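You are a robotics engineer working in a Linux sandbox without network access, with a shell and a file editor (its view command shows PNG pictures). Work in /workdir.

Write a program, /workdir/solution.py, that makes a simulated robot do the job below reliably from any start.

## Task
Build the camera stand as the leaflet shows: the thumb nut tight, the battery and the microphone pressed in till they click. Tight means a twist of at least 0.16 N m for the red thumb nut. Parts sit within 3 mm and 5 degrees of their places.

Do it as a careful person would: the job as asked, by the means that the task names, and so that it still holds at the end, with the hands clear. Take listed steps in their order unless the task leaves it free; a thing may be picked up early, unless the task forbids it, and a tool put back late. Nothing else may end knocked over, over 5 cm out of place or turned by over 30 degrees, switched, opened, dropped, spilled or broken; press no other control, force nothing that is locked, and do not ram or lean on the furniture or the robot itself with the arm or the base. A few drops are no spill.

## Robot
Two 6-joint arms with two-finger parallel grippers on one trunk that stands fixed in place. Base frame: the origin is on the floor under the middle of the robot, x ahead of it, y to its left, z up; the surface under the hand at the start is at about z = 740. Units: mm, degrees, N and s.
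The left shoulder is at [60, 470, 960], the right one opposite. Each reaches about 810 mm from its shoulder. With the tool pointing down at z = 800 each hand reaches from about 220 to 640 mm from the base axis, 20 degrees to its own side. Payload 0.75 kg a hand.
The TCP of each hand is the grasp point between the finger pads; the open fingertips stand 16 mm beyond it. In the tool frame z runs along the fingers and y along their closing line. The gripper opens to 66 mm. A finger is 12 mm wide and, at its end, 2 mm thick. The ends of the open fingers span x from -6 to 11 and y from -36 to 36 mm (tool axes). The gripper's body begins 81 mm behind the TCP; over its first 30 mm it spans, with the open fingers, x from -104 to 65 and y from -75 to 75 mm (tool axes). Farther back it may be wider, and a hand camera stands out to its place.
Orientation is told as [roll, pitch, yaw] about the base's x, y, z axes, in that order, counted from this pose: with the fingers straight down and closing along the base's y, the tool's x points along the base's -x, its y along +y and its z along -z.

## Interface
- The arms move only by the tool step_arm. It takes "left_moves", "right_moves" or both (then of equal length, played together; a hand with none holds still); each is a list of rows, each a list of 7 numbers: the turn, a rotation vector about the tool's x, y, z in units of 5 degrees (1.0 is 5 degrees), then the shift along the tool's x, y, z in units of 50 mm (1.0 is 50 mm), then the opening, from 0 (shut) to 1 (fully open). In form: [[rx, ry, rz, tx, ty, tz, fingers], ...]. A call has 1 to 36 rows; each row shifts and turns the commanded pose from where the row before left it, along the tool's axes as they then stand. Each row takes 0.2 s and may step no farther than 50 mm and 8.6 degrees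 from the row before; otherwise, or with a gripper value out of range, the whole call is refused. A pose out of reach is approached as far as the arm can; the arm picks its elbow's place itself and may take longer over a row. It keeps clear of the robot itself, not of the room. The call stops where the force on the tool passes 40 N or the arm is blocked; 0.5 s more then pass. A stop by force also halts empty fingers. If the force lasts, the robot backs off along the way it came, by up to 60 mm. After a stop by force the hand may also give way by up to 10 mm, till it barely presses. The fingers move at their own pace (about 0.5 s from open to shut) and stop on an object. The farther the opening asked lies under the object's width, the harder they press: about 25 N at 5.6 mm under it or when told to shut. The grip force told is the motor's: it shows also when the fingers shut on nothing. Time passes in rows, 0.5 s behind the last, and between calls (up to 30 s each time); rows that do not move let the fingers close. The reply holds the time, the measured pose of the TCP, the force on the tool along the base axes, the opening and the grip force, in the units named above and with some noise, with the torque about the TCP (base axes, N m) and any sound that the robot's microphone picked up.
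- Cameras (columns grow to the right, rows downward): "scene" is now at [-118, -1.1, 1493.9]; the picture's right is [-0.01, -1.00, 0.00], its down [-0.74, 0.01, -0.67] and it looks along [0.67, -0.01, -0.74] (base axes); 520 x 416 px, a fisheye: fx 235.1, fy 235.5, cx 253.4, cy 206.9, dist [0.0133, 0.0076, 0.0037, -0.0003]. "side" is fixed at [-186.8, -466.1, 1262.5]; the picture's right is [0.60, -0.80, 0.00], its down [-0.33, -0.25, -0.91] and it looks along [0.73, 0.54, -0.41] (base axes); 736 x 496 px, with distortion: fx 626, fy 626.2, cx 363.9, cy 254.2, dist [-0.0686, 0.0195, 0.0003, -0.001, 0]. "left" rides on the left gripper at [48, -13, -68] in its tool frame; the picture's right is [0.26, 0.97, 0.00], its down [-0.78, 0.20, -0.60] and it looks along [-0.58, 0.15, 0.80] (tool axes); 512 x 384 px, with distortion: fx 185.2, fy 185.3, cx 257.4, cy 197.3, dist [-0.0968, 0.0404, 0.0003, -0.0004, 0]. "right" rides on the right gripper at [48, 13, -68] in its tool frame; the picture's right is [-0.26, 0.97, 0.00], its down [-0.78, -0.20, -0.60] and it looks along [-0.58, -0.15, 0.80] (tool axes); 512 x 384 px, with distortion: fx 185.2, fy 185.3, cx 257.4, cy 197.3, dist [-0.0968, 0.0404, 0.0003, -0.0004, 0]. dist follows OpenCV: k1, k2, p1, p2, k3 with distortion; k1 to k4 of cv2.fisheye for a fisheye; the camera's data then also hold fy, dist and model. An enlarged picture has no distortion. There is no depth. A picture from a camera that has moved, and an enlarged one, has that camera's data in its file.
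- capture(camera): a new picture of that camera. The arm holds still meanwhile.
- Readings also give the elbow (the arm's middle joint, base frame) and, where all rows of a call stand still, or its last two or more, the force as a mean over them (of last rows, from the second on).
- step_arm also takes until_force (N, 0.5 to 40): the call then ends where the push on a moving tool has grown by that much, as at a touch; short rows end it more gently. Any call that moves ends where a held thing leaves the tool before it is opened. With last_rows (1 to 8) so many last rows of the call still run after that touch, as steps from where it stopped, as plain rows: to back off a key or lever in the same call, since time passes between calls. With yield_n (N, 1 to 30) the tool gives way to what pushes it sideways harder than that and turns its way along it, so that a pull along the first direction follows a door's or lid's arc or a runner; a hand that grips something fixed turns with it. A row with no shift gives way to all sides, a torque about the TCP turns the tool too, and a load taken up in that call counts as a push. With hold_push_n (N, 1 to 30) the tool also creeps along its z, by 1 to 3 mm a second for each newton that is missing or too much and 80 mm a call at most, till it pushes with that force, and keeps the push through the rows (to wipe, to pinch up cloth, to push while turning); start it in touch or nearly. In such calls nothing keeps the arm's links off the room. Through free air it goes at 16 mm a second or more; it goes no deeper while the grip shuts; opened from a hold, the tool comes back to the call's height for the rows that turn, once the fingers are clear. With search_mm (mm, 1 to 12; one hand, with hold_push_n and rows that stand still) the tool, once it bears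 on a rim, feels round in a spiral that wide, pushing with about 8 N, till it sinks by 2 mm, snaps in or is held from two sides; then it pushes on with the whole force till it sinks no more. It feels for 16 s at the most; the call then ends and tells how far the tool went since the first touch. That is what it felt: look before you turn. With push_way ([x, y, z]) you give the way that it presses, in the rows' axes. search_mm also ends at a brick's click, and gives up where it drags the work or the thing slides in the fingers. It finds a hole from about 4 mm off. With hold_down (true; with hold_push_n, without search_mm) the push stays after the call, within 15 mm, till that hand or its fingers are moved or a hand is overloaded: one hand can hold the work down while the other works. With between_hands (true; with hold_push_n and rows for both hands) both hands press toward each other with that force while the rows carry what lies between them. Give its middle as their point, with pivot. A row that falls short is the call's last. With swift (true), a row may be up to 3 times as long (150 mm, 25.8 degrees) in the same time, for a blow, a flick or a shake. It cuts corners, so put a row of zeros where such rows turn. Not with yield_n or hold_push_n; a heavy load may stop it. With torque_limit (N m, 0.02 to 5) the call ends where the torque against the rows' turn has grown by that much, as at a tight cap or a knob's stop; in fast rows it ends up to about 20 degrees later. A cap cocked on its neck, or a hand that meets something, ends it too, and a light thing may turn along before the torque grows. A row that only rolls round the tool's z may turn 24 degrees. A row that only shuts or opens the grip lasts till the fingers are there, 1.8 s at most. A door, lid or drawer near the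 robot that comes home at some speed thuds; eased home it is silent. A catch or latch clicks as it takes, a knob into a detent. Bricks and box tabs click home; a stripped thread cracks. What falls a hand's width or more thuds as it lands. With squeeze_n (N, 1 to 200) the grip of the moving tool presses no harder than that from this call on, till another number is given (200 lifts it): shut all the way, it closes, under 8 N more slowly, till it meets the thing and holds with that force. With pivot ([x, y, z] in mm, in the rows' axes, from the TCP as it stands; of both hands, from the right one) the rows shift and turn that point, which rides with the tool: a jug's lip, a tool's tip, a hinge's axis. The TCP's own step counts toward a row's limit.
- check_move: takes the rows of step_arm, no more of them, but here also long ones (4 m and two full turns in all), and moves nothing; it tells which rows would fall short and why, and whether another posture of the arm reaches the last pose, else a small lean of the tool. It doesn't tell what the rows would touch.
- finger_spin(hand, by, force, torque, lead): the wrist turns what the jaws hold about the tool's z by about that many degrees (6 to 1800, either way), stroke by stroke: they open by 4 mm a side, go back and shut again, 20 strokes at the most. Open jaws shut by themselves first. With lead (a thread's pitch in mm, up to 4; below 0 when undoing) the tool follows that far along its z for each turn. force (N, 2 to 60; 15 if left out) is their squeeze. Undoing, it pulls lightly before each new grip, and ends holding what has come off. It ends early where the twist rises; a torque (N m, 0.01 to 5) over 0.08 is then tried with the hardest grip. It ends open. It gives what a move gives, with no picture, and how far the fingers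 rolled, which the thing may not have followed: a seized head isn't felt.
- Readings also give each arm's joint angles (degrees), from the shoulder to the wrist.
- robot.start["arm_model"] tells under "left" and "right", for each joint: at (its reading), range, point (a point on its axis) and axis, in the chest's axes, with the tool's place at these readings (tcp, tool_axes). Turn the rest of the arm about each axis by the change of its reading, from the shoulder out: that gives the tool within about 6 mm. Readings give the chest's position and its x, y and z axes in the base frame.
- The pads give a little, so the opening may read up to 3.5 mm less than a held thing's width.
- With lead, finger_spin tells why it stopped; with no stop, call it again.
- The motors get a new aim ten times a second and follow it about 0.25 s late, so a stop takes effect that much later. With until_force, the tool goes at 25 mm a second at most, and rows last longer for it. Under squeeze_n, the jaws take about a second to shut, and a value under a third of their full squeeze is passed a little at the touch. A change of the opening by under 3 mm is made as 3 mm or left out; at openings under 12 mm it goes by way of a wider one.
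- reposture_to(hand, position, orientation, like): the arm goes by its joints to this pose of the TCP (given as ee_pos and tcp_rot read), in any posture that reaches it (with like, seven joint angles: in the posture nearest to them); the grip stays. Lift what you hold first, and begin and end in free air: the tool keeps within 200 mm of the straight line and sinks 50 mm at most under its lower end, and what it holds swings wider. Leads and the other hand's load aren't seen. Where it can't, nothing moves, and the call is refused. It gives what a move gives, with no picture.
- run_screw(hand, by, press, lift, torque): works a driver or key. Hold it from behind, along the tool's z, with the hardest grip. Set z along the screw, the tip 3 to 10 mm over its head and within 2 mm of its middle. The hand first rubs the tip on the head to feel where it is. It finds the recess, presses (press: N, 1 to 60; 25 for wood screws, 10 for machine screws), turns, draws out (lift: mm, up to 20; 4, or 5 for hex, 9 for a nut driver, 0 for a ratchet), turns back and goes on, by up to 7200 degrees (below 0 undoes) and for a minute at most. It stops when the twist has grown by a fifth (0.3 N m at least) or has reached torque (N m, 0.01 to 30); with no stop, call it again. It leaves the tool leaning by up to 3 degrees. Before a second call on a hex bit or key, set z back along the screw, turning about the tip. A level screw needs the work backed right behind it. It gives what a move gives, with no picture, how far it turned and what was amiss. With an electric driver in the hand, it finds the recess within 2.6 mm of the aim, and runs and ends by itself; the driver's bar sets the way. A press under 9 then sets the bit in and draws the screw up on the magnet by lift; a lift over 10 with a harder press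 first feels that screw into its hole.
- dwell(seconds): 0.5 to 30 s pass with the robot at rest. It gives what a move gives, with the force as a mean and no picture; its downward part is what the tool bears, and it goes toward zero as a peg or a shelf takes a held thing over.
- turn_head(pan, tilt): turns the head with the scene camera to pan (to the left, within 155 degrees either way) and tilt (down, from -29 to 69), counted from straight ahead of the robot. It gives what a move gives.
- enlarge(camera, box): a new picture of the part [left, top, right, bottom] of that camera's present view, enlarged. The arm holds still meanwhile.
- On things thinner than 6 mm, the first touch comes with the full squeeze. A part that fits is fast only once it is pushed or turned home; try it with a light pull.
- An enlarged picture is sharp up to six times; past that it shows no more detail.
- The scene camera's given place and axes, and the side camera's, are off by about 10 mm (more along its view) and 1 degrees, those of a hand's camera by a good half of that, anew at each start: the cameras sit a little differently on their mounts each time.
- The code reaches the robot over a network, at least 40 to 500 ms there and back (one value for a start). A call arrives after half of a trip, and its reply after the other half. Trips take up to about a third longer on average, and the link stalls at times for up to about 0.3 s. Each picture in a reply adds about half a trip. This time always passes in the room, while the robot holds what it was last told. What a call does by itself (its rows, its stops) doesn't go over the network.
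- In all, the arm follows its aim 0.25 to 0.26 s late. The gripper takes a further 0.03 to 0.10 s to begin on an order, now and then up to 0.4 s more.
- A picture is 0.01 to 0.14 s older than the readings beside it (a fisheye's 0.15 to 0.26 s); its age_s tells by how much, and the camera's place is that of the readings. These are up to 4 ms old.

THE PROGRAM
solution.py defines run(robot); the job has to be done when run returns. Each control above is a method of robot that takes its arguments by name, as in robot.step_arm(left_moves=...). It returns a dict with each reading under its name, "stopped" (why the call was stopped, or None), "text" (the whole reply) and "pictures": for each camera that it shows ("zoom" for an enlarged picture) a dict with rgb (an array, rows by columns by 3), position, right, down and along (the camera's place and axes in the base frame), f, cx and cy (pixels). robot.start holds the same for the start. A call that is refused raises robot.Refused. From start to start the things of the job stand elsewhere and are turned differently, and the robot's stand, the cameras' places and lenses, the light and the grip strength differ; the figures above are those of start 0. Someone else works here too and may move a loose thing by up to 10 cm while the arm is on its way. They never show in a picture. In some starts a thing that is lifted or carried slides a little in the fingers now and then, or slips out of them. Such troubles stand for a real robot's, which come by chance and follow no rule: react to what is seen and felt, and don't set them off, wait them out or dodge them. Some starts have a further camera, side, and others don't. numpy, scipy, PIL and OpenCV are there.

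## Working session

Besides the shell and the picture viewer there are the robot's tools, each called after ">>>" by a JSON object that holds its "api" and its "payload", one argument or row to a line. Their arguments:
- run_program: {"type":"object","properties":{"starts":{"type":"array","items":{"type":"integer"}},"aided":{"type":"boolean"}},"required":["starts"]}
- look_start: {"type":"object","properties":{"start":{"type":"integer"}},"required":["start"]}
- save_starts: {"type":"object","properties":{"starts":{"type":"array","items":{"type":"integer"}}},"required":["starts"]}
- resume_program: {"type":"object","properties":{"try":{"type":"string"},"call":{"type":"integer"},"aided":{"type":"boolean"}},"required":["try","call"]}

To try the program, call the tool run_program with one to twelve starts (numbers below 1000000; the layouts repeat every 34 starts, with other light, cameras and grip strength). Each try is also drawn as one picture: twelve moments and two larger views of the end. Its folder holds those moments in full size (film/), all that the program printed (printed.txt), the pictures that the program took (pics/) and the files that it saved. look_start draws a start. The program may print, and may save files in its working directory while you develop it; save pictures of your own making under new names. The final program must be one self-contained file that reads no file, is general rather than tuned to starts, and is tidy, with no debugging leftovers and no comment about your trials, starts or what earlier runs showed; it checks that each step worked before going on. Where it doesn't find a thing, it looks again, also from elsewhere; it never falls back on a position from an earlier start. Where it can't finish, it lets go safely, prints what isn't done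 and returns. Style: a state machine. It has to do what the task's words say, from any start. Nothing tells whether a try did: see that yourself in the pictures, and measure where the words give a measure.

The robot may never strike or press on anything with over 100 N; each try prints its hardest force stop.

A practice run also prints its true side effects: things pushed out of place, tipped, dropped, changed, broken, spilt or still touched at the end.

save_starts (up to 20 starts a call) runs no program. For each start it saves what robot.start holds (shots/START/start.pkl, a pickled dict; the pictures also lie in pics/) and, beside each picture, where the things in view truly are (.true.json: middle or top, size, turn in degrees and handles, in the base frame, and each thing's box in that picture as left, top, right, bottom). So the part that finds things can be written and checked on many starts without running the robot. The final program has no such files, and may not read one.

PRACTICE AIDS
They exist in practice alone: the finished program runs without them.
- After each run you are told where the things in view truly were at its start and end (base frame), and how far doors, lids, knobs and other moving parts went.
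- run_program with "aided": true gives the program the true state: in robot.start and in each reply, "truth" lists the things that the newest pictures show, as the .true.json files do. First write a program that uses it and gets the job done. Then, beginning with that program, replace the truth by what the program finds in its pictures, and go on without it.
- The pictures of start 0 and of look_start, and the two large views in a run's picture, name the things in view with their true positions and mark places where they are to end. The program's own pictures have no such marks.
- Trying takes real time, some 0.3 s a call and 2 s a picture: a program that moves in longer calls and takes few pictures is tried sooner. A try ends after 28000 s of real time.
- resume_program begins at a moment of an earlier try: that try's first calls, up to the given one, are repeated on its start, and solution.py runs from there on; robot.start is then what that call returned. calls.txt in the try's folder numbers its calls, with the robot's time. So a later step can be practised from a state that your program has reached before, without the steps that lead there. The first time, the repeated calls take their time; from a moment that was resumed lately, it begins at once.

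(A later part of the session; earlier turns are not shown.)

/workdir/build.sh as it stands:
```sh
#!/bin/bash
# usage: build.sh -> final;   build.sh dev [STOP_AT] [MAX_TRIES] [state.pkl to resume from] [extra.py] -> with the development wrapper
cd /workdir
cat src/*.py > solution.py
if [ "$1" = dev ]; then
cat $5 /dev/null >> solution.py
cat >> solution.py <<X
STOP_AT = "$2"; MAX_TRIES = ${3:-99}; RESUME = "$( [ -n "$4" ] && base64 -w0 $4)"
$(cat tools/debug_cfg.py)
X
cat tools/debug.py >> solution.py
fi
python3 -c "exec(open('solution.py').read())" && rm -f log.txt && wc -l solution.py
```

```bash
cd /workdir && cat src/60_arm.py
```

```text
# ---------------------------------------------------------------- the arms
# Joints: waist, shoulder, elbow, forearm roll, wrist pitch, wrist roll.

UPPER_ARM, FOREARM, HAND = 305.85, 300.0, 199.72
TOOL_AXES = np.array([[0, 0, 1.0], [0, 1, 0], [-1, 0, 0]])
# The range that moves are planned in, and the one that the motors accept.
JOINT_RANGE = np.array([[-60, -90, 30, -150, 14, -165], [130, 68, 160, 150, 118, 165]], float)
JOINT_LIMITS = np.array([[-170, -98, 15, -168, -100, -168], [170, 70, 175, 168, 124, 168]], float)
STIFFNESS = np.array([43, 265, 227, 20, 37, 10.4])
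# How far a joint trails its aim: by friction, by friction per metre of lever, and by sag per metre of lever.
DRAG = np.array([0.11, 0.02, 0.02, 0.06, 0.1, 0.07])
LOAD_DRAG = np.array([0, 1.5, 0.85, 0, 0, 0])
SAG = np.array([0, 2.6, 1.6, 7.2, 0.8, 0])
# How exactly a joint makes a small step, and the errors of a pose that weigh alike.
STEP_SCATTER = np.array([0.09, 0.2, 0.12])
TOLERANCE = np.array([0.4, 0.4, 1.0, 0.55, 0.55, 0.55])
# The motors ignore turns of the tool below about half a degree, so every other row rolls by this much.
FLICK = np.array([0, 0, 0, 0, 0, 0.8])
FULL_OPENING, EMPTY = 66.0, 0.8
PINCH = np.array([3.5, 0.0, 8.0])


class Setback(Exception):
    """A step did not work out; the job goes on from a fresh look at the table."""


class Linkage:
    """The nominal geometry of one arm, in the base frame."""

    def __init__(self, side):
        self.signs = np.array([side, 1, 1, side, 1, side])
        self.shoulder = np.array([60.0, -470.0 * side, 960.0])

    def links(self, q):
        """Elbow, wrist and tool pose."""
        q = np.asarray(q, float) * self.signs
        waist = rot_z(q[..., 0])
        elbow = self.shoulder + UPPER_ARM * (waist @ rot_y(q[..., 1] - 78.77))[..., 0]
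        forearm = waist @ rot_y(q[..., 1] + q[..., 2] - 90)
        wrist = elbow + FOREARM * forearm[..., 0]
        R = forearm @ rot_x(q[..., 3]) @ rot_y(q[..., 4]) @ rot_x(q[..., 5]) @ TOOL_AXES
        return elbow, wrist, frame(R, wrist + HAND * R[..., 2])

    def forward(self, q):
        return self.links(q)[2]

    def inverse(self, T):
        """Joints for a tool pose, elbow up; the arm is nearly straight where the pose is too far off."""
        x, y, z = np.moveaxis(T[..., :3, 3] - HAND * T[..., :3, 2] - self.shoulder, -1, 0)
        out = np.hypot(x, y)
        bend = np.arccos(np.clip((out ** 2 + z ** 2 - UPPER_ARM ** 2 - FOREARM ** 2) / (2 * UPPER_ARM * FOREARM),
                                 -1, 0.997))
        rise = np.arctan2(z, out) + np.arctan2(FOREARM * np.sin(bend), UPPER_ARM + FOREARM * np.cos(bend))
        waist, bend, rise = np.degrees([np.arctan2(y, x), bend, rise])
        M = np.swapaxes(rot_z(waist) @ rot_y(bend - rise), -1, -2) @ T[..., :3, :3] @ TOOL_AXES.T
        wrist = np.degrees([np.arctan2(M[..., 1, 0], -M[..., 2, 0]), np.arccos(np.clip(M[..., 0, 0], -1, 1)),
                            np.arctan2(M[..., 0, 1], M[..., 0, 2])])
        return np.stack([waist, 78.77 - rise, bend + 11.23, *wrist], -1) * self.signs

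    def rates(self, q, point):
        """Metres that a point of the tool moves, along x, y and z, per radian of each joint."""
        T = self.forward(np.asarray(q)[..., None, :] + 0.01 * np.r_[np.zeros((1, 6)), np.eye(6)])
        places = T[..., :3, :3] @ np.asarray(point, float) + T[..., :3, 3]
        return (places[..., 1:, :] - places[..., :1, :]) / np.radians(10)

    def levers(self, q):
        """The levers with which the hand's weight acts on the joints."""
        return self.rates(q, (0, 0, -130))[..., 2]


class Calibration:
    """A Kalman estimate of where the tool truly is in the world, given the joint readings.

    Its errors: joint offsets, joint sag, a twist of the arm's foot, and a rest that holds only nearby.
    """
    NEARBY = np.array([1.5, 1.5, 1.5, 0.5, 0.5, 0.5])

    def __init__(self, linkage):
        self.linkage, self.base = linkage, np.eye(4)
        self.errors = np.zeros(24)
        self.doubt = np.diag(np.r_[1, 1, 1.2, 2.5, 2, 1.5, 0, 1, 1, 4, 4, 0, 9, 9, 9, 0.8, 0.8, 0.8, self.NEARBY] ** 2)

    def bias(self, q, errors):
        return errors[:6] + errors[6:12] * self.linkage.levers(q)

    def ends(self, errors):
        return self.base @ twist(errors[12:18], self.linkage.shoulder), twist(errors[18:], np.zeros(3))

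    def pose(self, q, errors=None):
        errors = self.errors if errors is None else errors
        foot, tip = self.ends(errors)
        return foot @ self.linkage.forward(q + self.bias(q, errors)) @ tip

    def joints(self, T, exact=True):
        foot, tip = self.ends(self.errors)
        true = self.linkage.inverse(inv(foot) @ T @ inv(tip))
        q = true - self.errors[:6]
        for _ in range(2 * exact):
            q = true - self.bias(q, self.errors)
        return q

    def forecast(self, q, centre):
        """How the tool's twist about centre depends on the errors, and its covariance."""
        T = self.pose(q)
        H = np.array([twist_between(T, self.pose(q, self.errors + 0.01 * e), centre) for e in np.eye(24)]).T * 100
        return H, H @ self.doubt @ H.T + spread(0.1, 0.03)

    def learn(self, H, before, x, after):
        """Takes in a fit that found the twist x and narrowed its covariance from before to after."""
        gain = self.doubt @ H.T @ np.linalg.inv(before)
        self.errors = self.errors + gain @ x
        self.doubt = self.doubt - gain @ (before - after) @ gain.T

    def learn_height(self, q, point, height):
        """Takes in that a point of the tool is truly at this height."""
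        centre = apply(self.pose(q), point)
        H, doubt = self.forecast(q, centre)
        gain = doubt[2] / (doubt[2, 2] + 0.1)
        self.learn(H, doubt, gain * (height - centre[2]), doubt - np.outer(gain, doubt[2]))

    def moved(self, degrees):
        keep = np.r_[np.ones(18), np.full(6, np.exp(-degrees / 60))]
        self.errors = self.errors * keep
        self.doubt = self.doubt * np.outer(keep, keep)
        self.doubt[18:, 18:] += np.diag(self.NEARBY ** 2 * (1 - keep[-1] ** 2) + self.NEARBY ** 2 * 0.01)


class Arm:
    """Moves one soft arm to poses in the world, leading its joints by their friction and sag."""

    def __init__(self, rig, name):
        self.rig, self.name, self.side = rig, name, -1 if name == "left" else 1
        self.linkage = Linkage(self.side)
        self.calibration = Calibration(self.linkage)
        self.q, self.trim = None, np.zeros(6)
        self.read(rig.robot.start)
        self.lose_aim()
        self.opening = FULL_OPENING
        self.camera = inv(self.told) @ camera_pose(rig.lens[name])
        self.mount_error = np.eye(4)
        self.parked = False

    def read(self, reply):
        R = Rotation.from_euler("xyz", reply[self.name + "_tcp_rot"], degrees=True).as_matrix()
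        self.told = frame(R @ np.diag([-1.0, 1, -1]), reply[self.name + "_ee_pos"])
        self.width, self.force = reply[self.name + "_width"], np.array(reply[self.name + "_force"])
        self.torque = np.array(reply[self.name + "_torque"])
        before, self.q = self.q, self.linkage.inverse(self.told)
        travel = 0.0 if before is None else np.abs(self.q - before).max()
        if travel > 0.5:
            self.calibration.moved(travel)
            self.trim *= np.exp(-travel / 150)

    @property
    def pose(self):
        return self.calibration.pose(self.q)

    @property
    def shoulder(self):
        return apply(self.calibration.base, self.linkage.shoulder)

    @property
    def upright_torque(self):
        """The torque about the vertical; the wrist's roll, which reads most smoothly, has extra weight."""
        way = UP + self.told[:3, 2] * self.told[2, 2]
        return self.torque @ way / way[2]

    def joints(self, T):
        return self.calibration.joints(T)

    def jacobian(self, point):
        """The twist about a point of the tool per degree of each joint."""
        poses = self.calibration.pose(self.q + 0.01 * np.r_[np.zeros((1, 6)), np.eye(6)])
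        return np.array([twist_between(poses[0], T, apply(poses[0], point)) for T in poses[1:]]).T * 100

    def drag(self, q):
        return DRAG + LOAD_DRAG * np.abs(self.linkage.levers(q))

    def at_ease(self, q):
        """The aim that holds the joints at q, with their friction idle."""
        return q + SAG * self.linkage.levers(q) + self.trim

    def strain(self, force, point, q=None):
        """How far the joints give when a point of the tool presses with this force."""
        return np.degrees(self.linkage.rates(self.q if q is None else q, point) @ force / STIFFNESS)

    def command(self, aims, **options):
        """Sends the aim through these joint positions."""
        aims = np.clip(aims, *JOINT_LIMITS)
        self.rest, rows = aims[-1], []
        for T in self.linkage.forward(aims + np.outer(np.arange(len(aims))[::-1] % 2, -FLICK * self.side)):
            start = self.aim
            distance, angle = gap(start, T)
            count = int(max(distance / 48, angle / 8.3)) + 1
            for k in range(count):
                following = blend(start, T, (k + 1) / count)
                D, self.aim = inv(self.aim) @ following, following
                rows.append([float(a) for a in (*log_rot(D[:3, :3]) / 5, *D[:3, 3] / 50, self.opening / FULL_OPENING)])
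        self.parked = False
        for k in range(0, len(rows), 36):
            reply = self.rig.call("step_arm", **{self.name + "_moves": rows[k:k + 36]}, **options)
            if reply["stopped"] or "out of reach" in reply["text"]:
                self.lose_aim()
                raise Setback(f"the {self.name} arm was stopped: {reply['stopped'] or 'out of reach'}")

    def lose_aim(self):
        self.rest = self.at_ease(self.q)
        self.aim, self.aim_known = self.linkage.forward(self.rest), False

    def regain_aim(self):
        """Makes the commanded pose known again; needs free air."""
        if not self.aim_known:
            angles = Rotation.from_matrix(self.aim[:3, :3] @ np.diag([-1.0, 1, -1])).as_euler("xyz", degrees=True)
            self.rig.call("reposture_to", hand=self.name, position=self.aim[:3, 3].tolist(),
                          orientation=angles.tolist(), like=np.insert(self.q, 2, 0).tolist())
            self.aim_known = True

    def follow(self, path, speed=25.0):
        """Moves along joint positions, gently at both ends, by at most about speed mm a row."""
        path = np.vstack([self.q, path])
        places = self.linkage.forward(path)[:, :3, 3]
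        steps = np.maximum(np.linalg.norm(np.diff(places, axis=0), axis=1), 4 * np.abs(np.diff(path, axis=0)).max(1))
        along = np.r_[0, np.cumsum(steps + 1e-6)]
        t = np.linspace(0, 1, int(1.5 * along[-1] / speed) + 3)
        path = np.array([np.interp(along[-1] * t * t * (3 - 2 * t), along, joint) for joint in path.T]).T
        way, ways = np.zeros(6), []
        for change in np.diff(path, axis=0):
            way = np.clip(way + change / 0.05, -1, 1)
            ways.append(way)
        path, ways = np.r_[path[1:], path[[-1, -1, -1]]], np.r_[ways, [way, 0 * way, 0 * way]]
        self.command(self.at_ease(path) + ways * self.drag(path))

    def line(self, goal, speed=12.0):
        """Moves the tool straight to a pose."""
        start = self.pose
        distance, angle = gap(start, goal)
        count = int(max(distance / 8, angle / 3)) + 1
        path = self.joints(np.array([blend(start, goal, (k + 1) / count) for k in range(count)]))
        if np.abs(np.diff(np.vstack([self.q, path]), axis=0)).max() > 45 or path[:, 1].max() > 70.5:
            raise Setback(f"the {self.name} arm cannot go straight on")
        self.follow(path, speed)

    def short_of(self, start, goal):
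        """The farthest pose on the straight way from start to goal that does not stretch the arm."""
        poses = np.array([blend(start, goal, share) for share in np.linspace(0, 1, 14)])
        elbow = self.joints(poses)[:, 2]
        return poses[np.argmin(np.r_[elbow[1:] >= min(JOINT_RANGE[0, 2] - 1, elbow[0]), False])]

    def error(self, goal, point):
        return twist_between(self.pose, goal, apply(self.pose, point))

    def correction(self, error, point):
        """The joint step that best makes up for an error; it spares the coarse joints where it can."""
        J, wanted, steps = self.jacobian(point) / TOLERANCE[:, None], error / TOLERANCE, []
        for coarse in itertools.product((0, 1), repeat=3):
            step = np.linalg.lstsq(J * np.r_[coarse, 1, 1, 1], wanted, rcond=1e-3)[0] * np.r_[coarse, 1, 1, 1]
            steps.append((np.sum((wanted - J @ step) ** 2) + np.sum((J[:, :3] * STEP_SCATTER * coarse) ** 2), step))
        return min(steps, key=lambda entry: entry[0])[1]

    def nudge(self, step):
        """Turns the joints by a small step: their aim overshoots by their friction and comes back."""
        rest = self.rest + step
        self.command([rest + np.clip(step / 0.05, -1, 1) * self.drag(self.q)] * 2 + [rest] * 2)

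    def settle(self, goal, point=PINCH, slack=1.0):
        """Nudges the joints till a point of the tool, in free air, stands as it would at a nearby pose."""
        lag = np.zeros(3)
        for _ in range(8):
            error = self.error(goal, point)
            if np.all(np.abs(error) < slack * TOLERANCE * [1, 1, 1.5, 1.3, 1.3, 1.3]):
                break
            step = self.correction(error * min(0.8, 4 / np.linalg.norm(error[:3])), point)
            lag += (self.jacobian(point) @ step - error)[:3]
            self.nudge(step)
            lag += self.error(goal, point)[:3]
            if np.linalg.norm(lag) > 6:
                self.ease()
                return
        self.trim = np.clip(self.trim + self.rest - self.at_ease(self.q), -1, 1)

    def move(self, goal, point=PINCH, slack=1.0):
        """Takes a point of the tool to where it is at a pose; a light touch ends the move early."""
        if np.any(np.abs(self.error(goal, point)) > 3):
            self.line(goal)
        x, y, z = self.error(goal, point)[:3]
        if np.hypot(x, y) > 8 or not -8 < z < 15:
            raise Setback(f"something is in the way of the {self.name} hand")
        self.settle(goal, point, slack)

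    def downward(self, point):
        """The joint step that lowers a point of the tool by a millimetre, and the lead that it takes."""
        step = np.linalg.lstsq(self.jacobian(point), [0, 0, -1, 0, 0, 0], rcond=1e-3)[0]
        return step, np.clip(step / 0.03, -1, 1) * self.drag(self.q)

    def steer(self, error, point):
        """The step of the wrist's joints that makes up for a sideways error."""
        weights = np.array([1, 1, 0, 0.5, 0.5, 1]) / TOLERANCE
        J = self.jacobian(point)[:, 3:] * weights[:, None]
        return np.r_[0, 0, 0, np.linalg.lstsq(J, error * weights, rcond=1e-3)[0]]

    def lower(self, goal, point, touch, way=UP):
        """Lowers a point of the tool till it is held up, or is below where it is at the goal; gives its height.

        Down to the height of the first touch it is steered toward the line that leads from the goal along way."""
        aim, height, lag = self.rest, -self.error(goal, point)[:3] @ way, 0.0
        while lag < 6 and height > -3:
            down, lead = self.downward(point)
            pace = 1.5 if abs(height - touch) < 5 else 2.5
            aim = aim + pace * down
            if height > touch + 0.7:
                aim += 0.6 * self.steer(self.error(shift(*height * way) @ goal, point), point)
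            self.command([aim + lead] * 2)
            height, before = -self.error(goal, point)[:3] @ way, height
            lag = max(0.0, lag + pace - 0.2 - (before - height))
        return height

    def ease(self):
        self.command([self.at_ease(self.q)] * 2)

    def grip(self, opening, **options):
        self.opening = float(np.clip(opening, 0, FULL_OPENING))
        self.command([self.rest] * 4, **options)


class Rig:
    """The robot: passes the readings of each call on to the arms, and takes the pictures."""

    def __init__(self, robot):
        self.robot, self.lens, self.clicked = robot, robot.start["pictures"], False
        self.arms = [Arm(self, "left"), Arm(self, "right")]
        self.base, self.scene = np.eye(4), None

    def call(self, control, **arguments):
        try:
            reply = getattr(self.robot, control)(**arguments)
        except self.robot.Refused as refusal:
            raise Setback(f"{control} was refused: {refusal}") from refusal
        for arm in self.arms:
            arm.read(reply)
        heard = [line for line in reply["text"].splitlines() if line.startswith("heard")]
        self.clicked |= any(word in line for line in heard for word in ("snap", "click"))
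        return reply

    def face_table(self):
        self.call("turn_head", pan=0, tilt=45)
        self.scene = self.robot.capture(camera="scene")["pictures"]["scene"]

    def enlarged(self, camera, uv=None):
        """An undistorted picture of what lies at these pixels, or of all that the camera sees."""
        size = np.array(self.lens[camera]["rgb"].shape[1::-1])
        low, high = np.zeros(2), size
        if uv is not None:
            shape = size / size[0] if camera != "scene" else np.ones(2)
            half = shape * np.clip((np.ptp(uv, axis=0) / shape).max(), size[0] / 6, size[1]) / 2
            middle = np.clip((uv.min(0) + uv.max(0)) / 2, half, size - half)
            low, high = middle - half, middle + half
        return self.robot.enlarge(camera=camera, box=[int(a) for a in (*low, *high)])["pictures"]["zoom"]

    def scene_view(self, points):
        """The head camera's view of these points of the world."""
        local = apply(inv(self.base @ camera_pose(self.scene)), points)
        off_axis = np.arctan2(np.linalg.norm(local[:, :2], axis=1), local[:, 2])
        uv = unit(local[:, :2]) * off_axis[:, None] * self.scene["f"] + [self.scene["cx"], self.scene["cy"]]
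        picture = self.enlarged("scene", uv)
        return View(picture, self.base @ camera_pose(picture), ("scene",))

    def hand_view(self, arm, points=None):
        """A hand camera's view of these points of the tool's frame; its pose is in that frame, too."""
        uv = None
        if points is not None:
            lens = self.lens[arm.name]
            local = apply(inv(arm.mount_error @ arm.camera), points)
            uv = local[:, :2] / np.maximum(local[:, 2:], 20) * lens["f"] + [lens["cx"], lens["cy"]]
        picture = self.enlarged(arm.name, uv)
        return View(picture, arm.mount_error @ inv(arm.told) @ camera_pose(picture), ("hand",))
```

```bash
cd /workdir && cat src/70_plan.py
```

```text
# ---------------------------------------------------------------- the gripper, and what is in its way

FINGERTIP = 16.0
# The rail, the motor, the bracket and the camera: x, y and z ranges in the tool's frame.
HOUSING = np.array([[-26, 30, -75, 75, -105, -78], [-34, 22, -22, 22, -160, -105], [-106, -34, -23, 23, -142, -100],
                    [28, 68, -26, 26, -92, -60]], float)
# Room that is kept round the fingertips, the fingers, the housing and the arm's links: as a rule, where it is tight,
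# and as a last resort, when a fingertip may touch the table.
ROOM, SNUG, GRAZING = (2.0, 6.0, 13.0, 48.0), (1.0, 3.0, 6.0, 42.0), (-2.5, 3.0, 6.0, 42.0)
PLAYS = 6.0, 9.0, 13.0, 20.0
# How far a way may lead in toward the shoulder, and up, near its ends.
DETOURS = np.array([(0, 50), (0, 110), (0, 200), (70, 40), (70, 130), (150, 80), (150, 200)], float)
# The front edge of the robot's platform, with some room: x and z in the base frame.
PLATFORM = 198.0, 846.0
CELL, CORNER, CELLS = 2.0, np.array([-320.0, -700.0]), np.array([380, 700])


def finger_section(z, width):
    """The corners of a finger's cross-section at height z of the tool's frame."""
    back = FINGERTIP - max(z, -45)
    x0, x1, y0, y1 = -1.4 - 0.36 * back, 8.5 + 0.31 * back, 0.07 * back, 1.6 + 0.38 * back
    return rect((x1 - x0) / 2, (y1 - y0) / 2, z, (x0 + x1) / 2, (width + y0 + y1) / 2)


def fingers_mesh(width):
    mesh = Mesh()
    for side in (1, -1):
        mesh.loft(BLACK, *[(finger_section(z, width) * [1, side, 1])[::side] for z in (-80, -45, -15, FINGERTIP)])
    return mesh


def fingertips_mesh(width):
    """The exact outline of the fingers' ends, by which a hand camera finds its place on the tool."""
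    mesh = Mesh()
    root = np.array([[16.1, 16.5, -20], [-15, 14, -20], [-13.5, 3.26, -20], [18.3, 2.1, -20]])
    for side in (1, -1):
        sections = root + [0, width / 2, 0], finger_section(FINGERTIP, width)
        mesh.loft(BLACK, *[(section * [1, side, 1])[::side] for section in sections])
    keep = mesh.ends[:, :, 2].max(1) > 0
    mesh.ends, mesh.sides, mesh.sharp = mesh.ends[keep], mesh.sides[keep], np.zeros(keep.sum(), bool)
    return mesh


def gripper_mesh(width):
    mesh = fingers_mesh(width).lathe(BLACK, (40, -260), (40, -160), n=8)
    for box in HOUSING:
        mesh.box(BLACK, *box)
    return mesh


@functools.lru_cache(None)
def gripper_points(width):
    """Points on the gripper, each with the number of the room that it needs."""
    points, rooms = [], []
    for z in (16, 11, 6, 0, -7, -15, -25, -35, -45, -62):
        section = finger_section(z, width)
        section = np.r_[section, (section[[0, 2]] + section[[1, 3]]) / 2]
        points += [section, section * [1, -1, 1]]
        rooms += [0 if z > -30 else 1] * 12
    for box in HOUSING:
        ticks = [np.linspace(a, b, int((b - a) / 26) + 2) for a, b in box.reshape(3, 2)]
        grid = np.array(list(itertools.product(ticks[0], ticks[1], box[4:])))
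        points.append(grid)
        rooms += [2] * len(grid)
    points.append(np.array([[0, 0, -165], [0, 0, -200.0]]))
    return np.concatenate(points), np.array(rooms + [3, 3])


def fouls(points, width):
    """Whether any of these points of the tool's frame is in the way of jaws that close to this width."""
    x, y, z = points.T
    back = FINGERTIP - z
    hit = (back > -2) & (x > -2.5 - 0.36 * back) & (x < 9.5 + 0.31 * back) \
        & (np.abs(y) > width / 2 + 2 + 0.07 * back) & (np.abs(y) < width / 2 + 14 + 0.38 * back)
    for box in HOUSING:
        hit |= np.all((points > box[::2] - 12) & (points < box[1::2] + 12), 1)
    return hit.any()


class Relief:
    """The heights of all that stands on the table, widened by each of the rooms."""

    def __init__(self, things, room=ROOM):
        grid = CORNER + CELL * np.moveaxis(np.indices(CELLS), 0, -1)
        behind, along = np.moveaxis((grid - LEAFLET.pose[:2, 3]) @ LEAFLET.pose[:2, :2], -1, 0)
        leaflet = np.clip((behind + 8) / np.tan(np.radians(LEAFLET_LEAN)), 0, 280) * (np.abs(along) < 218)
        top = np.maximum(ground(grid), leaflet).astype(np.float32)
        for part, pose in things.items():
            points = apply(pose, np.r_[part.skin, part.corners])
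            np.maximum.at(top, self.cells(points), points[:, 2])
        discs = [cv2.getStructuringElement(cv2.MORPH_ELLIPSE, (2 * int(max(r, 0) / CELL) + 1,) * 2) for r in room]
        self.tops = np.array([cv2.dilate(top, disc) + 0.7 * r for disc, r in zip(discs, room)], np.float32)
        self.top = cv2.dilate(top, np.ones((3, 3), np.uint8))

    @staticmethod
    def cells(points):
        ij = np.clip((points[..., :2] - CORNER) / CELL + 0.5, 0, CELLS - 1).astype(int)
        return ij[..., 0], ij[..., 1]

    def clearance(self, poses, points, rooms):
        """For each pose, by how much these points clear what is under them."""
        poses = poses.astype(np.float32)
        placed = points.astype(np.float32) @ np.swapaxes(poses[:, :3, :3], 1, 2) + poses[:, None, :3, 3]
        return (placed[..., 2] - self.tops[(rooms,) + self.cells(placed)]).min(1)

    def play(self, tools, width):
        """For each pose of the tool, how much wider than width its jaws can come and go; 0 if it has no room."""
        plays = np.zeros(len(tools))
        live = np.flatnonzero(self.clearance(tools, *gripper_points(round(width))) > 0)
        for play in PLAYS:
            points = gripper_points(round(min(width + play, FULL_OPENING)))
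            for back in (0, 15, 40):
                live = live[self.clearance(tools[live] @ shift(z=-back), *points) > 0]
            plays[live] = min(play, FULL_OPENING - width)
        return plays

    def arm_clearance(self, arm, q, width, load=None):
        """The clearance of an arm at these joint positions, with the points of what it holds."""
        elbow, wrist, _ = arm.linkage.links(q)
        poses = arm.calibration.pose(q)
        points, rooms = gripper_points(round(width))
        if load is not None:
            points, rooms = np.r_[points, load], np.r_[rooms, np.ones(len(load), int)]
        forearm = wrist[:, None] + np.linspace(0, 1, 7)[:, None] * (elbow - wrist)[:, None]
        forearm = apply(arm.calibration.base, forearm)
        in_base = inv(arm.calibration.base) @ poses
        ahead, above = (in_base[:, k, :3] @ points.T + in_base[:, k, 3:] - edge for k, edge in zip((0, 2), PLATFORM))
        return np.min([self.clearance(poses, points, rooms),
                       (forearm[..., 2] - self.tops[(3,) + self.cells(forearm)] - 15).min(1),
                       np.maximum(ahead, above + np.clip(ahead, -60, 0)).min(1)], 0)

    def route(self, arm, goal, width, load=None):
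        """A path of joint positions to the goal that keeps clear of everything."""
        def detours(q):
            T = arm.linkage.forward(q)
            inward = unit((arm.linkage.shoulder - T[:3, 3]) * [1, 1, 0])
            moved = frame(p=DETOURS @ np.array([inward, UP])) @ T
            return [q, *np.clip(arm.linkage.inverse(moved), JOINT_RANGE[0] - 5, JOINT_RANGE[1] + 2)]

        wanted = min(30, self.arm_clearance(arm, np.array([arm.q, goal]), width, load).min() - 2)
        best = (-np.inf, None, None)
        for vias in itertools.product(detours(arm.q), detours(goal)):
            corners = [arm.q, *vias, goal]
            path = np.concatenate([np.linspace(a, b, int(np.abs(b - a).max() / 1.5) + 2)[1:]
                                   for a, b in zip(corners, corners[1:])])
            from_ends = np.minimum(np.abs(path - arm.q).max(1), np.abs(path - goal).max(1))
            clearance = self.arm_clearance(arm, path, width, load)
            short = np.minimum(wanted + 2.5 * from_ends, 40) - clearance
            score = -max(short.max(), 0) - 0.05 * len(path)
            if score > best[0]:
                best = (score, path, clearance.min())
        if best[2] < min(wanted, 0) - 3:
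            raise Setback(f"no free way for the {arm.name} arm")
        return best[1]


# ---------------------------------------------------------------- choosing grasps

BACK_OFF, LINE_UP = 65.0, 25.0
SHALLOW = 4.5
REGRASP_COST = 4.0
# Between strokes the jaws open well beyond the corners of the hub under the nut.
STROKE_STEP, STROKE_OPENING = 5, 56


def discomfort(q):
    """Grows as the joints near their limits or a singular posture; infinite beyond them."""
    margin = np.minimum(q - JOINT_RANGE[0], JOINT_RANGE[1] - q) / [10, 12, 25, 60, 25, 25]
    return np.where(margin.min(-1) < 0, np.inf, np.sum(np.maximum(1 - margin, 0) ** 2, -1))


class Grasps:
    """Ways to hold a part: poses[k, i] is the tool's pose in the part's frame, for its twin i."""

    def __init__(self, poses, widths, costs):
        self.poses, self.widths, self.costs = np.array(poses), np.array(widths), np.array(costs)

    @classmethod
    def of(cls, part):
        poses, widths, costs = [], [], []
        skin = np.r_[part.skin, part.corners]
        for (rank, (point, axis, width)), shy in itertools.product(enumerate(part.pinches), (0.0, SHALLOW)):
            for y, angle in itertools.product((axis, -axis), np.arange(0, 360, 5.0)):
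                z = exp_rot(angle * y) @ np.cross(y, np.eye(3)[int(abs(y[0]) > 0.5)])
                G = frame(np.c_[np.cross(y, z), y, z], point) @ shift(*-PINCH - shy * UP)
                known = poses and np.abs(np.array(poses) - G).max((2, 3)).min() < 1e-3
                if not known and not fouls(apply(inv(G), skin), width):
                    poses.append(part.twins @ G)
                    widths.append(width)
                    costs.append(0.3 * rank + (not 10 < width < 50) + 0.4 * shy)
        return cls(poses, widths, costs)

    def like(self, grasp):
        """Which of these grasps resemble that one."""
        return np.sum(self.poses[..., :3, :3] * grasp[:3, :3], (2, 3)).max(1) > 1 + 2 * np.cos(np.radians(20))

    def rate(self, arm, pose, relief, rise, play, steepest):
        """The cost of each grasp on the part at a pose, where the jaws should have this play; and its best twin."""
        tools = (pose @ self.poses).reshape(-1, 4, 4)
        kinds = np.repeat(np.arange(len(self.poses)), self.poses.shape[1])
        tilt = np.degrees(np.arccos(np.clip(-tools[:, 2, 2], -1, 1)))
        cost = np.where(tilt < steepest, (tilt / 45) ** 2 + 0.3 * (tools[:, 2, 0] > 0.1), np.inf)
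        for moved in (lambda T: T, lambda T: shift(z=rise) @ T, lambda T: T @ shift(z=-BACK_OFF)):
            live = np.flatnonzero(np.isfinite(cost))
            cost[live] += discomfort(arm.calibration.joints(moved(tools[live]), exact=False)) / 2
        for width in np.unique(self.widths):
            live = np.flatnonzero(np.isfinite(cost) & (self.widths[kinds] == width))
            plays = relief.play(tools[live], width)
            cost[live] += np.where(plays > 0, 1.2 * np.maximum(1 - plays / play, 0), np.inf)
            live = live[plays > 0]
            clear = np.minimum(*(relief.arm_clearance(arm, arm.joints(tools[live] @ shift(z=-back)), width)
                                 for back in (0, BACK_OFF)))
            cost[live] += np.where(clear < 0, np.inf, 0.5 * np.exp(-np.abs(clear) / 2))
        cost = cost.reshape(self.poses.shape[:2])
        return cost.min(1) + self.costs / 2, cost.argmin(1)


class Move:
    """One pick and place: the arm, its grasp and the jaws' width on the part, and where the part goes."""

    def __init__(self, part, arm, grasp, width, target, final, room, cost=0.0):
        self.part, self.arm, self.grasp, self.width = part, arm, grasp, width
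        self.target, self.final, self.room, self.cost = target, final, room, cost
        self.origin, self.failures, self.looks, self.torques = None, 0, 0, []


def free_spots(part, arms, relief):
    """A few roomy places on the mat, within easy reach of one arm or of both."""
    def distance(taken):
        return CELL * cv2.distanceTransform(1 - taken.astype(np.uint8), cv2.DIST_L2, 5)[relief.cells(spots)]

    spots = np.array(list(itertools.product(np.arange(-120.0, 121, 10), np.arange(-360.0, 361, 10))))
    room, elbow_room = distance(relief.top != MAT), distance(relief.top > FOOT + 1)
    merit = np.minimum(elbow_room, 70) + np.minimum(room, part.sprawl + 15) - 1e4 * (room < 0.75 * part.sprawl + 6)
    far = np.array([np.linalg.norm(spots - arm.shoulder[:2], axis=1) for arm in arms])
    chosen = []
    for strain, count in ((np.abs(far[0] - 430), 2), (np.abs(far[1] - 430), 2), (far.max(0) - 560, 3)):
        score = merit - 0.4 * np.maximum(strain, 0)
        for _ in range(count):
            if score.max() > -5e3:
                chosen.append(spots[np.argmax(score)])
                score[np.linalg.norm(spots - chosen[-1], axis=1) < 45] = -np.inf
    return chosen


def resting_places(part, spots):
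    return [part.lying(up, yaw, *spot) for spot in spots for up in part.ups[:part.steady] for yaw in part.yaws(up, 30)]


def without(things, part):
    return {other: pose for other, pose in things.items() if other is not part}


class Planner:
    """Chooses the picks and places. It is given things: the poses of the parts, by part."""

    def __init__(self, parts, arms):
        self.parts, self.arms = parts, arms
        self.grasps = {part: Grasps.of(part) for part in parts}
        self.penalties = {part: np.zeros((2, len(self.grasps[part].poses))) for part in parts}

    def blame(self, move):
        """Makes a grasp that has failed, and those like it, dearer."""
        self.penalties[move.part][self.arms.index(move.arm)] += 0.7 * self.grasps[move.part].like(move.grasp)

    def rate(self, part, pose, relief, rise=40, play=20, steepest=60):
        """The costs and the best twins, by arm and grasp."""
        return np.array([self.grasps[part].rate(arm, pose, relief, rise, play, steepest) for arm in self.arms])

    def when_due(self, part, things):
        """The other things as they will be at a part's turn."""
        return {**without(things, part), **{other: other.place() for other in self.parts[:self.parts.index(part)]}}

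    def way(self, part, things, room=ROOM, aside=None):
        """The first move of a part's cheapest way to its seat, by way of the mat if need be.

        With aside, a list of spots, the part goes to one of them, to be taken from there at its turn."""
        relief, later = Relief(without(things, part), room), Relief(self.when_due(part, things), max(room, SNUG))
        start, start_twins = self.rate(part, things[part], relief, part.rise, steepest=75).swapaxes(0, 1)
        start = start + self.penalties[part] + 3 * (room != ROOM)
        places, rated = [part.place()], [self.rate(part, part.place(), later, part.travel + 25, 9, 100)]
        if np.isfinite(start.min()) and (aside or (start + rated[0][:, 0]).min() > start.min() + REGRASP_COST):
            places += resting_places(part, aside or free_spots(part, self.arms, relief))
            rated += [self.rate(part, pose, later) for pose in places[1:]]
        costs = np.array(rated)[:, :, 0]
        to_go = np.r_[0, np.full(len(places) - 1, np.inf)]
        for _ in range(3):
            to_go[1:] = (costs[1:] + (costs + to_go[:, None, None]).min(0)).min((1, 2)) + REGRASP_COST
        if aside is not None:
            to_go[0], rated = np.inf, rated[:1] + [self.rate(part, pose, relief) for pose in places[1:]]
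        total = start + np.array(rated)[:, :, 0] + to_go[:, None, None]
        place, hand, kind = np.unravel_index(np.argmin(total), total.shape)
        grasps = self.grasps[part]
        grasp, there = grasps.poses[kind, [int(start_twins[hand, kind]), int(rated[place][hand, 1, kind])]]
        return Move(part, self.arms[hand], grasp, grasps.widths[kind], places[place] @ there @ inv(grasp),
                    bool(place == 0), room, total.min())

    def rescue(self, part, things):
        """The move that brings a part into the open, if the stand is going to make it hard to take."""
        for room in (ROOM, SNUG):
            now, later = (self.rate(part, things[part], Relief(others, room), part.rise, steepest=75)[:, 0].min()
                          for others in (without(things, part), self.when_due(part, things)))
            if later < min(now + REGRASP_COST / 3, np.inf) or self.penalties[part].max() > 2:
                break
            move = self.way(part, things, room, aside=free_spots(part, self.arms, Relief(things)))
            if move.cost < later + REGRASP_COST + 3:
                return move
        return None

    def clearing(self, blocker, due, things):
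        """The move that takes a part out of the way of the one that is due."""
        gain = self.way(due, without(things, blocker)).cost
        spots = [spot for spot in free_spots(blocker, self.arms, Relief(things)) if gain < 2 * REGRASP_COST
                 and self.way(due, {**things, blocker: blocker.lying(UP, 0, *spot)}).cost < gain + 1]
        move = self.way(blocker, things, aside=spots)
        move.cost += gain - 2
        return move

    def next_move(self, due, things):
        """The best move toward fitting the part that is due, or None."""
        waiting = [part for part in things if self.parts.index(part) > self.parts.index(due)]
        for part in waiting:
            if move := self.rescue(part, things):
                return move
        moves = [self.way(due, things)]
        if moves[0].cost > 2 * REGRASP_COST:
            moves.append(self.way(due, things, SNUG))
            moves += [self.clearing(part, due, things) for part in waiting
                      if min(np.linalg.norm(part.middle() - spot) for spot in (due.middle(), due.place()[:3, 3])) < 200]
        move = min(moves, key=lambda move: move.cost)
        if not np.isfinite(move.cost):
            move = self.way(due, things, GRAZING)
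        return move if np.isfinite(move.cost) else None

    def laying(self, move, grasp, things):
        """The easiest way to put a held part down on the mat, or else back where it came from."""
        part, arm, laying = move.part, move.arm, copy.copy(move)
        laying.grasp, laying.target, laying.final = grasp, move.origin, False
        grasps = Grasps([part.twins @ grasp], [move.width], [0])
        for room in (move.room, GRAZING):
            relief = Relief(things, room)
            rated = [(grasps.rate(arm, place, relief, 40, 20, 85), place)
                     for place in resting_places(part, free_spots(part, [arm, arm], relief))]
            options = [(-cost[0], place @ part.twins[twin[0]]) for (cost, twin), place in rated if cost[0] < np.inf]
            if options:
                laying.target, laying.room = best_of(options)[1], room
                break
        return laying

    def strokes(self, nut, things):
        """The arm and the grasp that turn the nut farthest in one stroke."""
        relief, grasps, options = Relief(without(things, nut)), self.grasps[nut], []
        for (hand, arm), (kind, grasp) in itertools.product(enumerate(self.arms), enumerate(grasps.poses[:, 0])):
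            tilt = angle_between(grasp[:3, 2], -UP)
            if tilt < 65 and not grasps.costs[kind]:
                span, begin = longest_stroke(arm, nut.pose, grasp, relief)
                cost = (tilt / 90) ** 2 + 0.3 * self.penalties[nut][hand, kind] - np.log(span + 1)
                options += [Move(nut, arm, grasp, grasps.widths[kind], begin, True, ROOM, cost)] * int(span >= 20)
        if not options:
            raise Setback(f"no hand can turn the {nut.name}")
        return min(options, key=lambda move: move.cost)


def lookout(arm, spot, side, relief):
    """Joint positions from which a hand's camera looks at a spot from the board's middle, or from so far aside."""
    heading = np.degrees(np.arctan2(spot[1], spot[0] + 60)) + side
    poses = np.array([frame(rot_z(heading + aside) @ rot_y(180 - slant), spot) @ shift(z=-distance) @ frame(rot_z(roll))
                      @ frame(rot_x(-12)) @ inv(arm.camera) for aside, slant, distance, roll in itertools.product(
                          (0, -20, 20), (55, 45, 30), (230, 280), np.arange(0, 360, 20))])
    q = arm.joints(poses)
    cost = discomfort(q) + np.arange(len(q)) // 18 * 0.15 + 2 * (1 + poses[:, 2, 2])
    cost[relief.arm_clearance(arm, q, FULL_OPENING) < 25] = np.inf
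    return q[np.argmin(cost)] if np.isfinite(cost.min()) else None


def can_turn(arm, tools, relief):
    """Which of a row of tool poses round the nut the arm can pass through, with its jaws open."""
    q = arm.calibration.joints(tools, exact=False)
    free = (relief.clearance(tools, *gripper_points(STROKE_OPENING + 2)) > 0) & (discomfort(q) < 1.2) & (q[:, 2] > 42)
    free[1:] &= np.abs(np.diff(q, axis=0)).max(1) < 3 * STROKE_STEP
    return free


def longest_stroke(arm, nut, grasp, relief):
    """How far, at the most, this grasp can turn the nut clockwise; and the nut's pose where that stroke begins."""
    poses = nut @ frame(rot_z(np.arange(720, 0, -STROKE_STEP)))
    edges = np.flatnonzero(np.diff(np.r_[0, can_turn(arm, poses @ grasp, relief), 0])).reshape(-1, 2)
    if not len(edges):
        return 0.0, nut
    first, last = edges[np.argmax(edges[:, 1] - edges[:, 0])]
    return STROKE_STEP * (last - first - 1), poses[first]
```

```bash
cd /workdir && cat tools/debug_cfg.py; cat tools/debug.py; ./build.sh dev counterweight
```

```text
TRACE = ('lower', 'wiggle', 'push_home')
STATES = ('start', 'calibrate', 'survey', 'search', 'feel', 'plan', 'reach', 'grasp', 'carry', 'lay', 'fit', 'sink', 'press', 'start_thread', 'take_nut', 'screw', 'release', 'recover')
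DRIFT = 1.5


# ================= development wrapper (not part of the final program)
import time, pickle, traceback, os, builtins
np.set_printoptions(precision=2, suppress=True, linewidth=200)
_L = open('log.txt', 'w'); _J = {}; _N = [0]; _T0 = time.time()
def LOG(*a):
    j = _J.get('j'); t = _J.get('t', 0)
    builtins.print('%6.1f %4.0f' % (t, time.time() - _T0), *a, file=_L, flush=True)
def print(*a):
    LOG('PRINT', *a); builtins.print(*a)
def _overlay(v, bodies):
    im = (255 * (v.rgb / 255.) ** 0.7).astype(np.uint8)
    e = cv2.morphologyEx(v.hidden, cv2.MORPH_GRADIENT, np.ones((2, 2), np.uint8)); im[e > 0] = (0, 255, 255)
    for b in bodies:
        o = Outline(v, b, bodies, np.zeros(3), 5000)
        for u in o.uv: im[int(round(u[1])), int(round(u[0]))] = (255, 0, 255) if b.fitted else (255, 255, 0)
    return im
def _sheet(views, bodies, tag):
    ims = [_overlay(v, bodies) for v in views]; H = max(i.shape[0] for i in ims)
    im = np.hstack([np.pad(i, ((0, H - i.shape[0]), (0, 0), (0, 0))) for i in ims])
    _N[0] += 1; os.makedirs('o', exist_ok=True); cv2.imwrite('o/%03d_%s.jpg' % (_N[0], tag), im[..., ::-1], [1, 92]); return _N[0]
def _name(b):
    for p in _J['j'].kit.values():
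        if p.mesh is b.mesh: return p.name[:4]
    return 'brd' if b is BOARD else '?'
def _pose(T): return '%s t%.1f y%.0f' % (T[:3, 3].round(1), angle_between(T[:3, 2], UP), np.degrees(np.arctan2(T[1, 0], T[0, 0])))
_solve = Fit.solve
def solve(self, *s):
    r = _solve(self, *s)
    if 'hand' in self.slots:
        n = _sheet(self.views, self.bodies, 'fit')
        LOG('  fit#%d' % n, ' '.join('%s%s' % (getattr(k, 'name', k)[:5], self.x[v].round(1)) for k, v in self.slots.items() if np.abs(self.x[v]).max() > .15),
            ' '.join('%s %.2f/%.2f' % (_name(b), *self.matched(b)) for b in self.bodies if self.matched(b)[0]))
    return r
Fit.solve = solve
_weigh = weigh; _IN = [0]
def weigh(part, pose, views, others, *a, **k):
    r = _weigh(part, pose, views, others, *a, **k)
    if not _IN[0]:
        n = _sheet(views, [Body(part.mesh, r[1])] + others, 'weigh') if views[0].nodes == ('hand',) else 0
        LOG('  weigh#%d' % n, part.name, '%.2f' % r[0], _pose(r[1]), 'moved %.1f %.1f' % gap(pose, part.nearest_twin(r[1], pose)))
    return r
_find = find
def find(part, views, others, *a, **k):
    _IN[0] = 1; r = _find(part, views, others, *a, **k); _IN[0] = 0
    LOG('  find', part.name, '%.2f' % r[0], None if r[1] is None else _pose(r[1])); return r
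_call = Rig.call
def call(self, control, **k):
    r = _call(self, control, **k)
    extra = [l for l in r['text'].split('\n') if not l.startswith(('left_', 'right_', 'time_s', 'chest', 'head', 'stops so far')) and 'joints allow' not in l]
    if extra or r['stopped']: LOG('    !', control, r['stopped'] or extra)
    for a in self.arms:
        if np.linalg.norm(a.force) > 24: LOG('    force', a.name[0], a.force, 'tips at', apply(a.pose, (3.5, 0, 16)).round(1))
    _J['n'] = _J.get('n', 0) + 1; _J['t'] = r['time_s']
    return r
Rig.call = call
_follow = Arm.follow
def follow(self, path, *a, **k):
    _follow(self, path, *a, **k); e = self.rest - self.at_ease(self.q) + self.trim
    if np.abs(e).max() > DRIFT: LOG('  drift', self.name[0], e.round(1), 'q', self.q.round(), 'range', np.min(path, 0).round(), np.max(path, 0).round())
Arm.follow = follow
_mv = Arm.move
def move(self, goal, point=PINCH, slack=1.0):
    q0 = self.q
    try: return _mv(self, goal, point, slack)
    except Setback:
        LOG('  MOVE FAILED', self.name[0], 'error', self.error(goal, point).round(1), 'from', q0.round(1), 'q', self.q.round(1), 'goal q', self.joints(goal).round(1), 'rest', self.rest.round(1), 'trim', self.trim.round(1), 'F', self.force); raise
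Arm.move = move
_cmd = Arm.command
def command(self, aims, **k):
    try: return _cmd(self, aims, **k)
    except Setback:
        LOG('  COMMAND STOPPED', self.name[0], 'q', self.q.round(1), 'F', self.force, 'aims', np.array(aims)[::4].round().tolist()); raise
Arm.command = command
_settle = Arm.settle
def settle(self, goal, point=PINCH, slack=1.0):
    n = _J.get('n', 0); e0 = self.error(goal, point); _settle(self, goal, point, slack)
    if slack < 2 or _J['n'] - n > 4: LOG('  settle', self.name[0], 'from', e0.round(1), 'to', self.error(goal, point).round(1), 'calls', _J['n'] - n)
Arm.settle = settle
def _trace(name):
    f = getattr(Job, name)
    def g(self, *a, **k):
        arm = self.move.arm; c = arm.command; rows = []
        target = a[0] if a and np.shape(a[0]) == (4, 4) else self.move.target
        def command(*b, **kk):
            c(*b, **kk)
            if self.grip is not None:
                D = inv(target) @ arm.pose @ self.grip; rows.append((target[:3, :3] @ D[:3, 3], target[:3, :3] @ log_rot(D[:3, :3]), arm.force, arm.torque, arm.width))
        arm.command = command
        try: return f(self, *a, **k)
        finally:
            del arm.command
            if rows:
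                LOG('    ' + name, 'z', ' '.join('%.1f' % r[0][2] for r in rows), '| Fz', ' '.join('%.0f' % r[2][2] for r in rows[-9:]))
                r = rows[-1]; LOG('      end', r[0].round(1), r[1].round(1), 'F', r[2], 'M', r[3], 'w', r[4])
    setattr(Job, name, g)
for _n in TRACE: _trace(_n)
_look = Job.look_at_held
def look_at_held(self, *a, **k):
    r = _look(self, *a, **k); p = self.part; held = self.move.arm.pose @ self.grip
    LOG('  held: off', twist_between(r, held, r[:3, 3]).round(1), 'target moved', twist_between(self.move.target, r, r[:3, 3]).round(1), 'grip', twist_between(inv(self.move.grasp), self.grip, PINCH).round(1), 'w', self.move.arm.width); return r
Job.look_at_held = look_at_held
_las = Job.look_at_seat
def look_at_seat(self, arm, *a):
    r = _las(self, arm, *a); LOG('  at seat: off', twist_between(np.eye(4), r, np.array(self.part.anchor)).round(1), 'to turn %.0f' % self.to_turn); return r
Job.look_at_seat = look_at_seat
_stroke = Job.stroke; _RAW = []
def stroke(self, grasp, *a, **k):
    arm = self.move.arm; c = arm.command; rows = []; begin = self.part.pose; t0 = self.to_turn; _J['stroke'] = _J.get('stroke', 0) + 1
    def command(*b, **kk):
        c(*b, **kk); _RAW.append(dict(n=_J['stroke'], to_turn=self.to_turn, F=arm.force, M=arm.torque, q=arm.q, rest=arm.rest, pose=arm.pose, told=arm.told, grasp=grasp, begin=begin, side=arm.side, w=arm.width))
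        D = inv(begin) @ arm.pose @ inv(grasp); rows.append((-np.degrees(np.arctan2(D[1, 0], D[0, 0])) % 360, arm.torque[2], *(begin[:3, :3] @ D[:3, 3])))
    arm.command = command
    try: return _stroke(self, grasp, *a, **k)
    finally:
        del arm.command; R = np.array(rows).reshape(-1, 5); pickle.dump(_RAW, open('raw.pkl', 'wb'))
        if len(R): LOG('    stroke %.0f>%.0f' % (t0, self.to_turn), 'xyz', R[:, 2:].min(0).round(1), R[:, 2:].max(0).round(1), 'w', arm.width, 'Mz', ' '.join('%.0f' % (100 * r[1]) for r in R[-24:]), 'at', R[-5:, 0].round(1) if R[-1, 1] > .25 else '')
Job.stroke = stroke
class _Stop(Exception): pass
def _save(j, name):
    if name in ('plan', 'fit', 'screw', 'press', 'search', 'feel', 'take_nut', 'start_thread'):
        os.makedirs('s', exist_ok=True)
        st = dict(covered=j.covered, sightings={n: p.sightings for n, p in j.kit.items()}, leaflet=LEAFLET.pose, state=name, part=j.part.name, to_turn=j.to_turn, kit={n: (p.pose, p.seated, p.threaded) for n, p in j.kit.items()}, grip=j.grip, base=j.rig.base, scene={k: v for k, v in j.rig.scene.items() if k != 'rgb'},
                  move=j.move and (j.arms.index(j.move.arm), j.move.grasp, j.move.width, j.move.target, j.move.final, j.move.room), origin=j.move and j.move.origin, lens={n: {**p, 'rgb': p['rgb'][:, :, :0]} for n, p in j.rig.lens.items()},
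                  arms=[{k: v for k, v in a.__dict__.items() if k not in ('rig', 'linkage', 'calibration', 'command')} for a in j.arms], cal=[(a.calibration.base, a.calibration.errors, a.calibration.doubt) for a in j.arms])
        pickle.dump(st, open('s/%04d_%s_%s.pkl' % (_J['all'], name, j.part.name[:4]), 'wb'))
class _Count:
    def __init__(self, robot): self.r = robot; _J['all'] = 0
    def __getattr__(self, n):
        v = getattr(self.r, n)
        if n in ('start', 'Refused'): return v
        def g(*a, **k): _J['all'] += 1; return v(*a, **k)
        return g
def _resume(robot):
    import base64
    st = pickle.loads(base64.b64decode(RESUME))
    robot.r.start = dict(robot.r.start); robot.r.start['pictures'] = st['lens']
    j = _J['j'] = Job(robot); j.rig.base, j.rig.scene, j.grip, j.part = st['base'], st['scene'], st['grip'], j.kit[st['part']]
    for n, v in st['kit'].items(): j.kit[n].pose, j.kit[n].seated, j.kit[n].threaded = (*v, False)[:3]
    for p in j.parts:
        if p.seated: p.pose = p.place()
    j.covered = st['covered']
    for n, v in st['sightings'].items(): j.kit[n].sightings = v
    LEAFLET.pose = st.get('leaflet', LEAFLET.pose); j.to_turn = st.get('to_turn', 2160 - st.get('turned', 0.0))
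    for a, d, c in zip(j.arms, st['arms'], st['cal']): a.__dict__.update(d); a.calibration.base, a.calibration.errors, a.calibration.doubt = c
    if st['move']: j.move = Move(j.part, j.arms[st['move'][0]], *(tuple(st['move'][1:]) + (ROOM,))[:5])
    if st['move']: j.move.origin = st.get('origin')
    j.start = getattr(j, st['state']); return j
def _state(name):
    f = getattr(Job, name)
    def g(self):
        if name == STOP_AT or name == 'plan' and (STOP_AT == self.part.name or self.tries[self.part] >= MAX_TRIES): raise _Stop()
        _save(self, name); LOG('==', name, self.part.name if self.part else '', 'call', _J.get('n')); r = f(self)
        if name in ('plan', 'take_nut') and self.move:
            m = self.move; A, B = self.part.pose @ m.grasp, m.target @ m.grasp
            LOG('  move', m.part.name, m.arm.name, 'cost %.1f' % m.cost, 'snug' * (m.room == SNUG), 'w', m.width, 'final' if m.final else 'RELAY ' + _pose(m.target), 'tilts %.0f %.0f' % (angle_between(A[:3, 2], -UP), angle_between(B[:3, 2], -UP)), m.arm.joints(A).round(), m.arm.joints(B).round())
        if name == 'grasp': LOG('  width', self.move.arm.width)
        if name == 'calibrate':
            for a in self.arms: LOG('  mount', twist_between(np.eye(4), a.mount_error, a.camera[:3, 3]), 'errors', a.calibration.errors.round(1))
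        return r
    setattr(Job, name, g)
for _n in STATES: _state(_n)
_ch = Job.check_hold
def check_hold(self):
    if not self.holding(): LOG('  width', self.move.arm.width)
    _ch(self)
Job.check_hold = check_hold
_lu = read_label
def read_label(part, views, others):
    pose = part.pose; _lu(part, views, others); LOG('  ink', part.ink, 'turned %.0f' % gap(pose, part.pose)[1])
_po = print_on
def print_on(pose, views, others):
    r = _po(pose, views, others)
    if r: LOG('    print %.2f z%.1f' % (r, pose[2, 2]), [round(float(_po(pose, [v], others)), 2) for v in views], [int(angle_between(pose[:3, 2], v.pose[:3, 3] - pose[:3, 3])) for v in views])
    return r
_fl = find_leaflet
def find_leaflet(view):
    _IN[0] = 1; r = _fl(view); _IN[0] = 0; LOG('  leaflet#%d' % _sheet([view], [LEAFLET], 'leaf'), r, _pose(LEAFLET.pose)); return r
_tch = Hunch.touched
def touched(self, tool, hit):
    _tch(self, tool, hit); g = self.sample(2000); p = self.places[g]; m = complex(np.median(p.real), np.median(p.imag))
    LOG('    touch', apply(tool, SHUT_TIPS).round(1), 'HIT' * int(hit), 'best', np.round(m), '%.2f' % np.mean(abs(p - m) < 6.5))
_lh = Calibration.learn_height
def learn_height(self, q, point, height):
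    a = apply(self.pose(q), point); _lh(self, q, point, height); d = apply(self.pose(q), point) - a
    if np.abs(d).max() > 1: LOG('    touch levelled by', d.round(1))
Calibration.learn_height = learn_height
Hunch.touched = touched
_tv = Job.table_views
def table_views(self, *a):
    v = _tv(self, *a); _J['views'] = v; return v
Job.table_views = table_views
_sv = Job.survey
def survey(self):
    r = _sv(self); LOG('  survey#%d' % _sheet(_J['views'], list(self.bodies().values()), 'survey')); return r
Job.survey = survey
def run(robot):
    robot = _Count(robot); j = _J['j'] = _resume(robot) if RESUME else Job(robot)
    try: j.run()
    except _Stop: pass
    except Exception: LOG(traceback.format_exc()); builtins.print(traceback.format_exc()[-700:])
    LOG('END', {p.name: _pose(p.pose) for p in j.kit.values() if p.pose is not None}, 'base', inv(j.rig.base)[:3, 3])
    builtins.print('seated', [p.name[:4] for p in j.kit.values() if p.seated], 'tries', list(j.tries.values()), 'real %.0f' % (time.time() - _T0))
2784 solution.py
```

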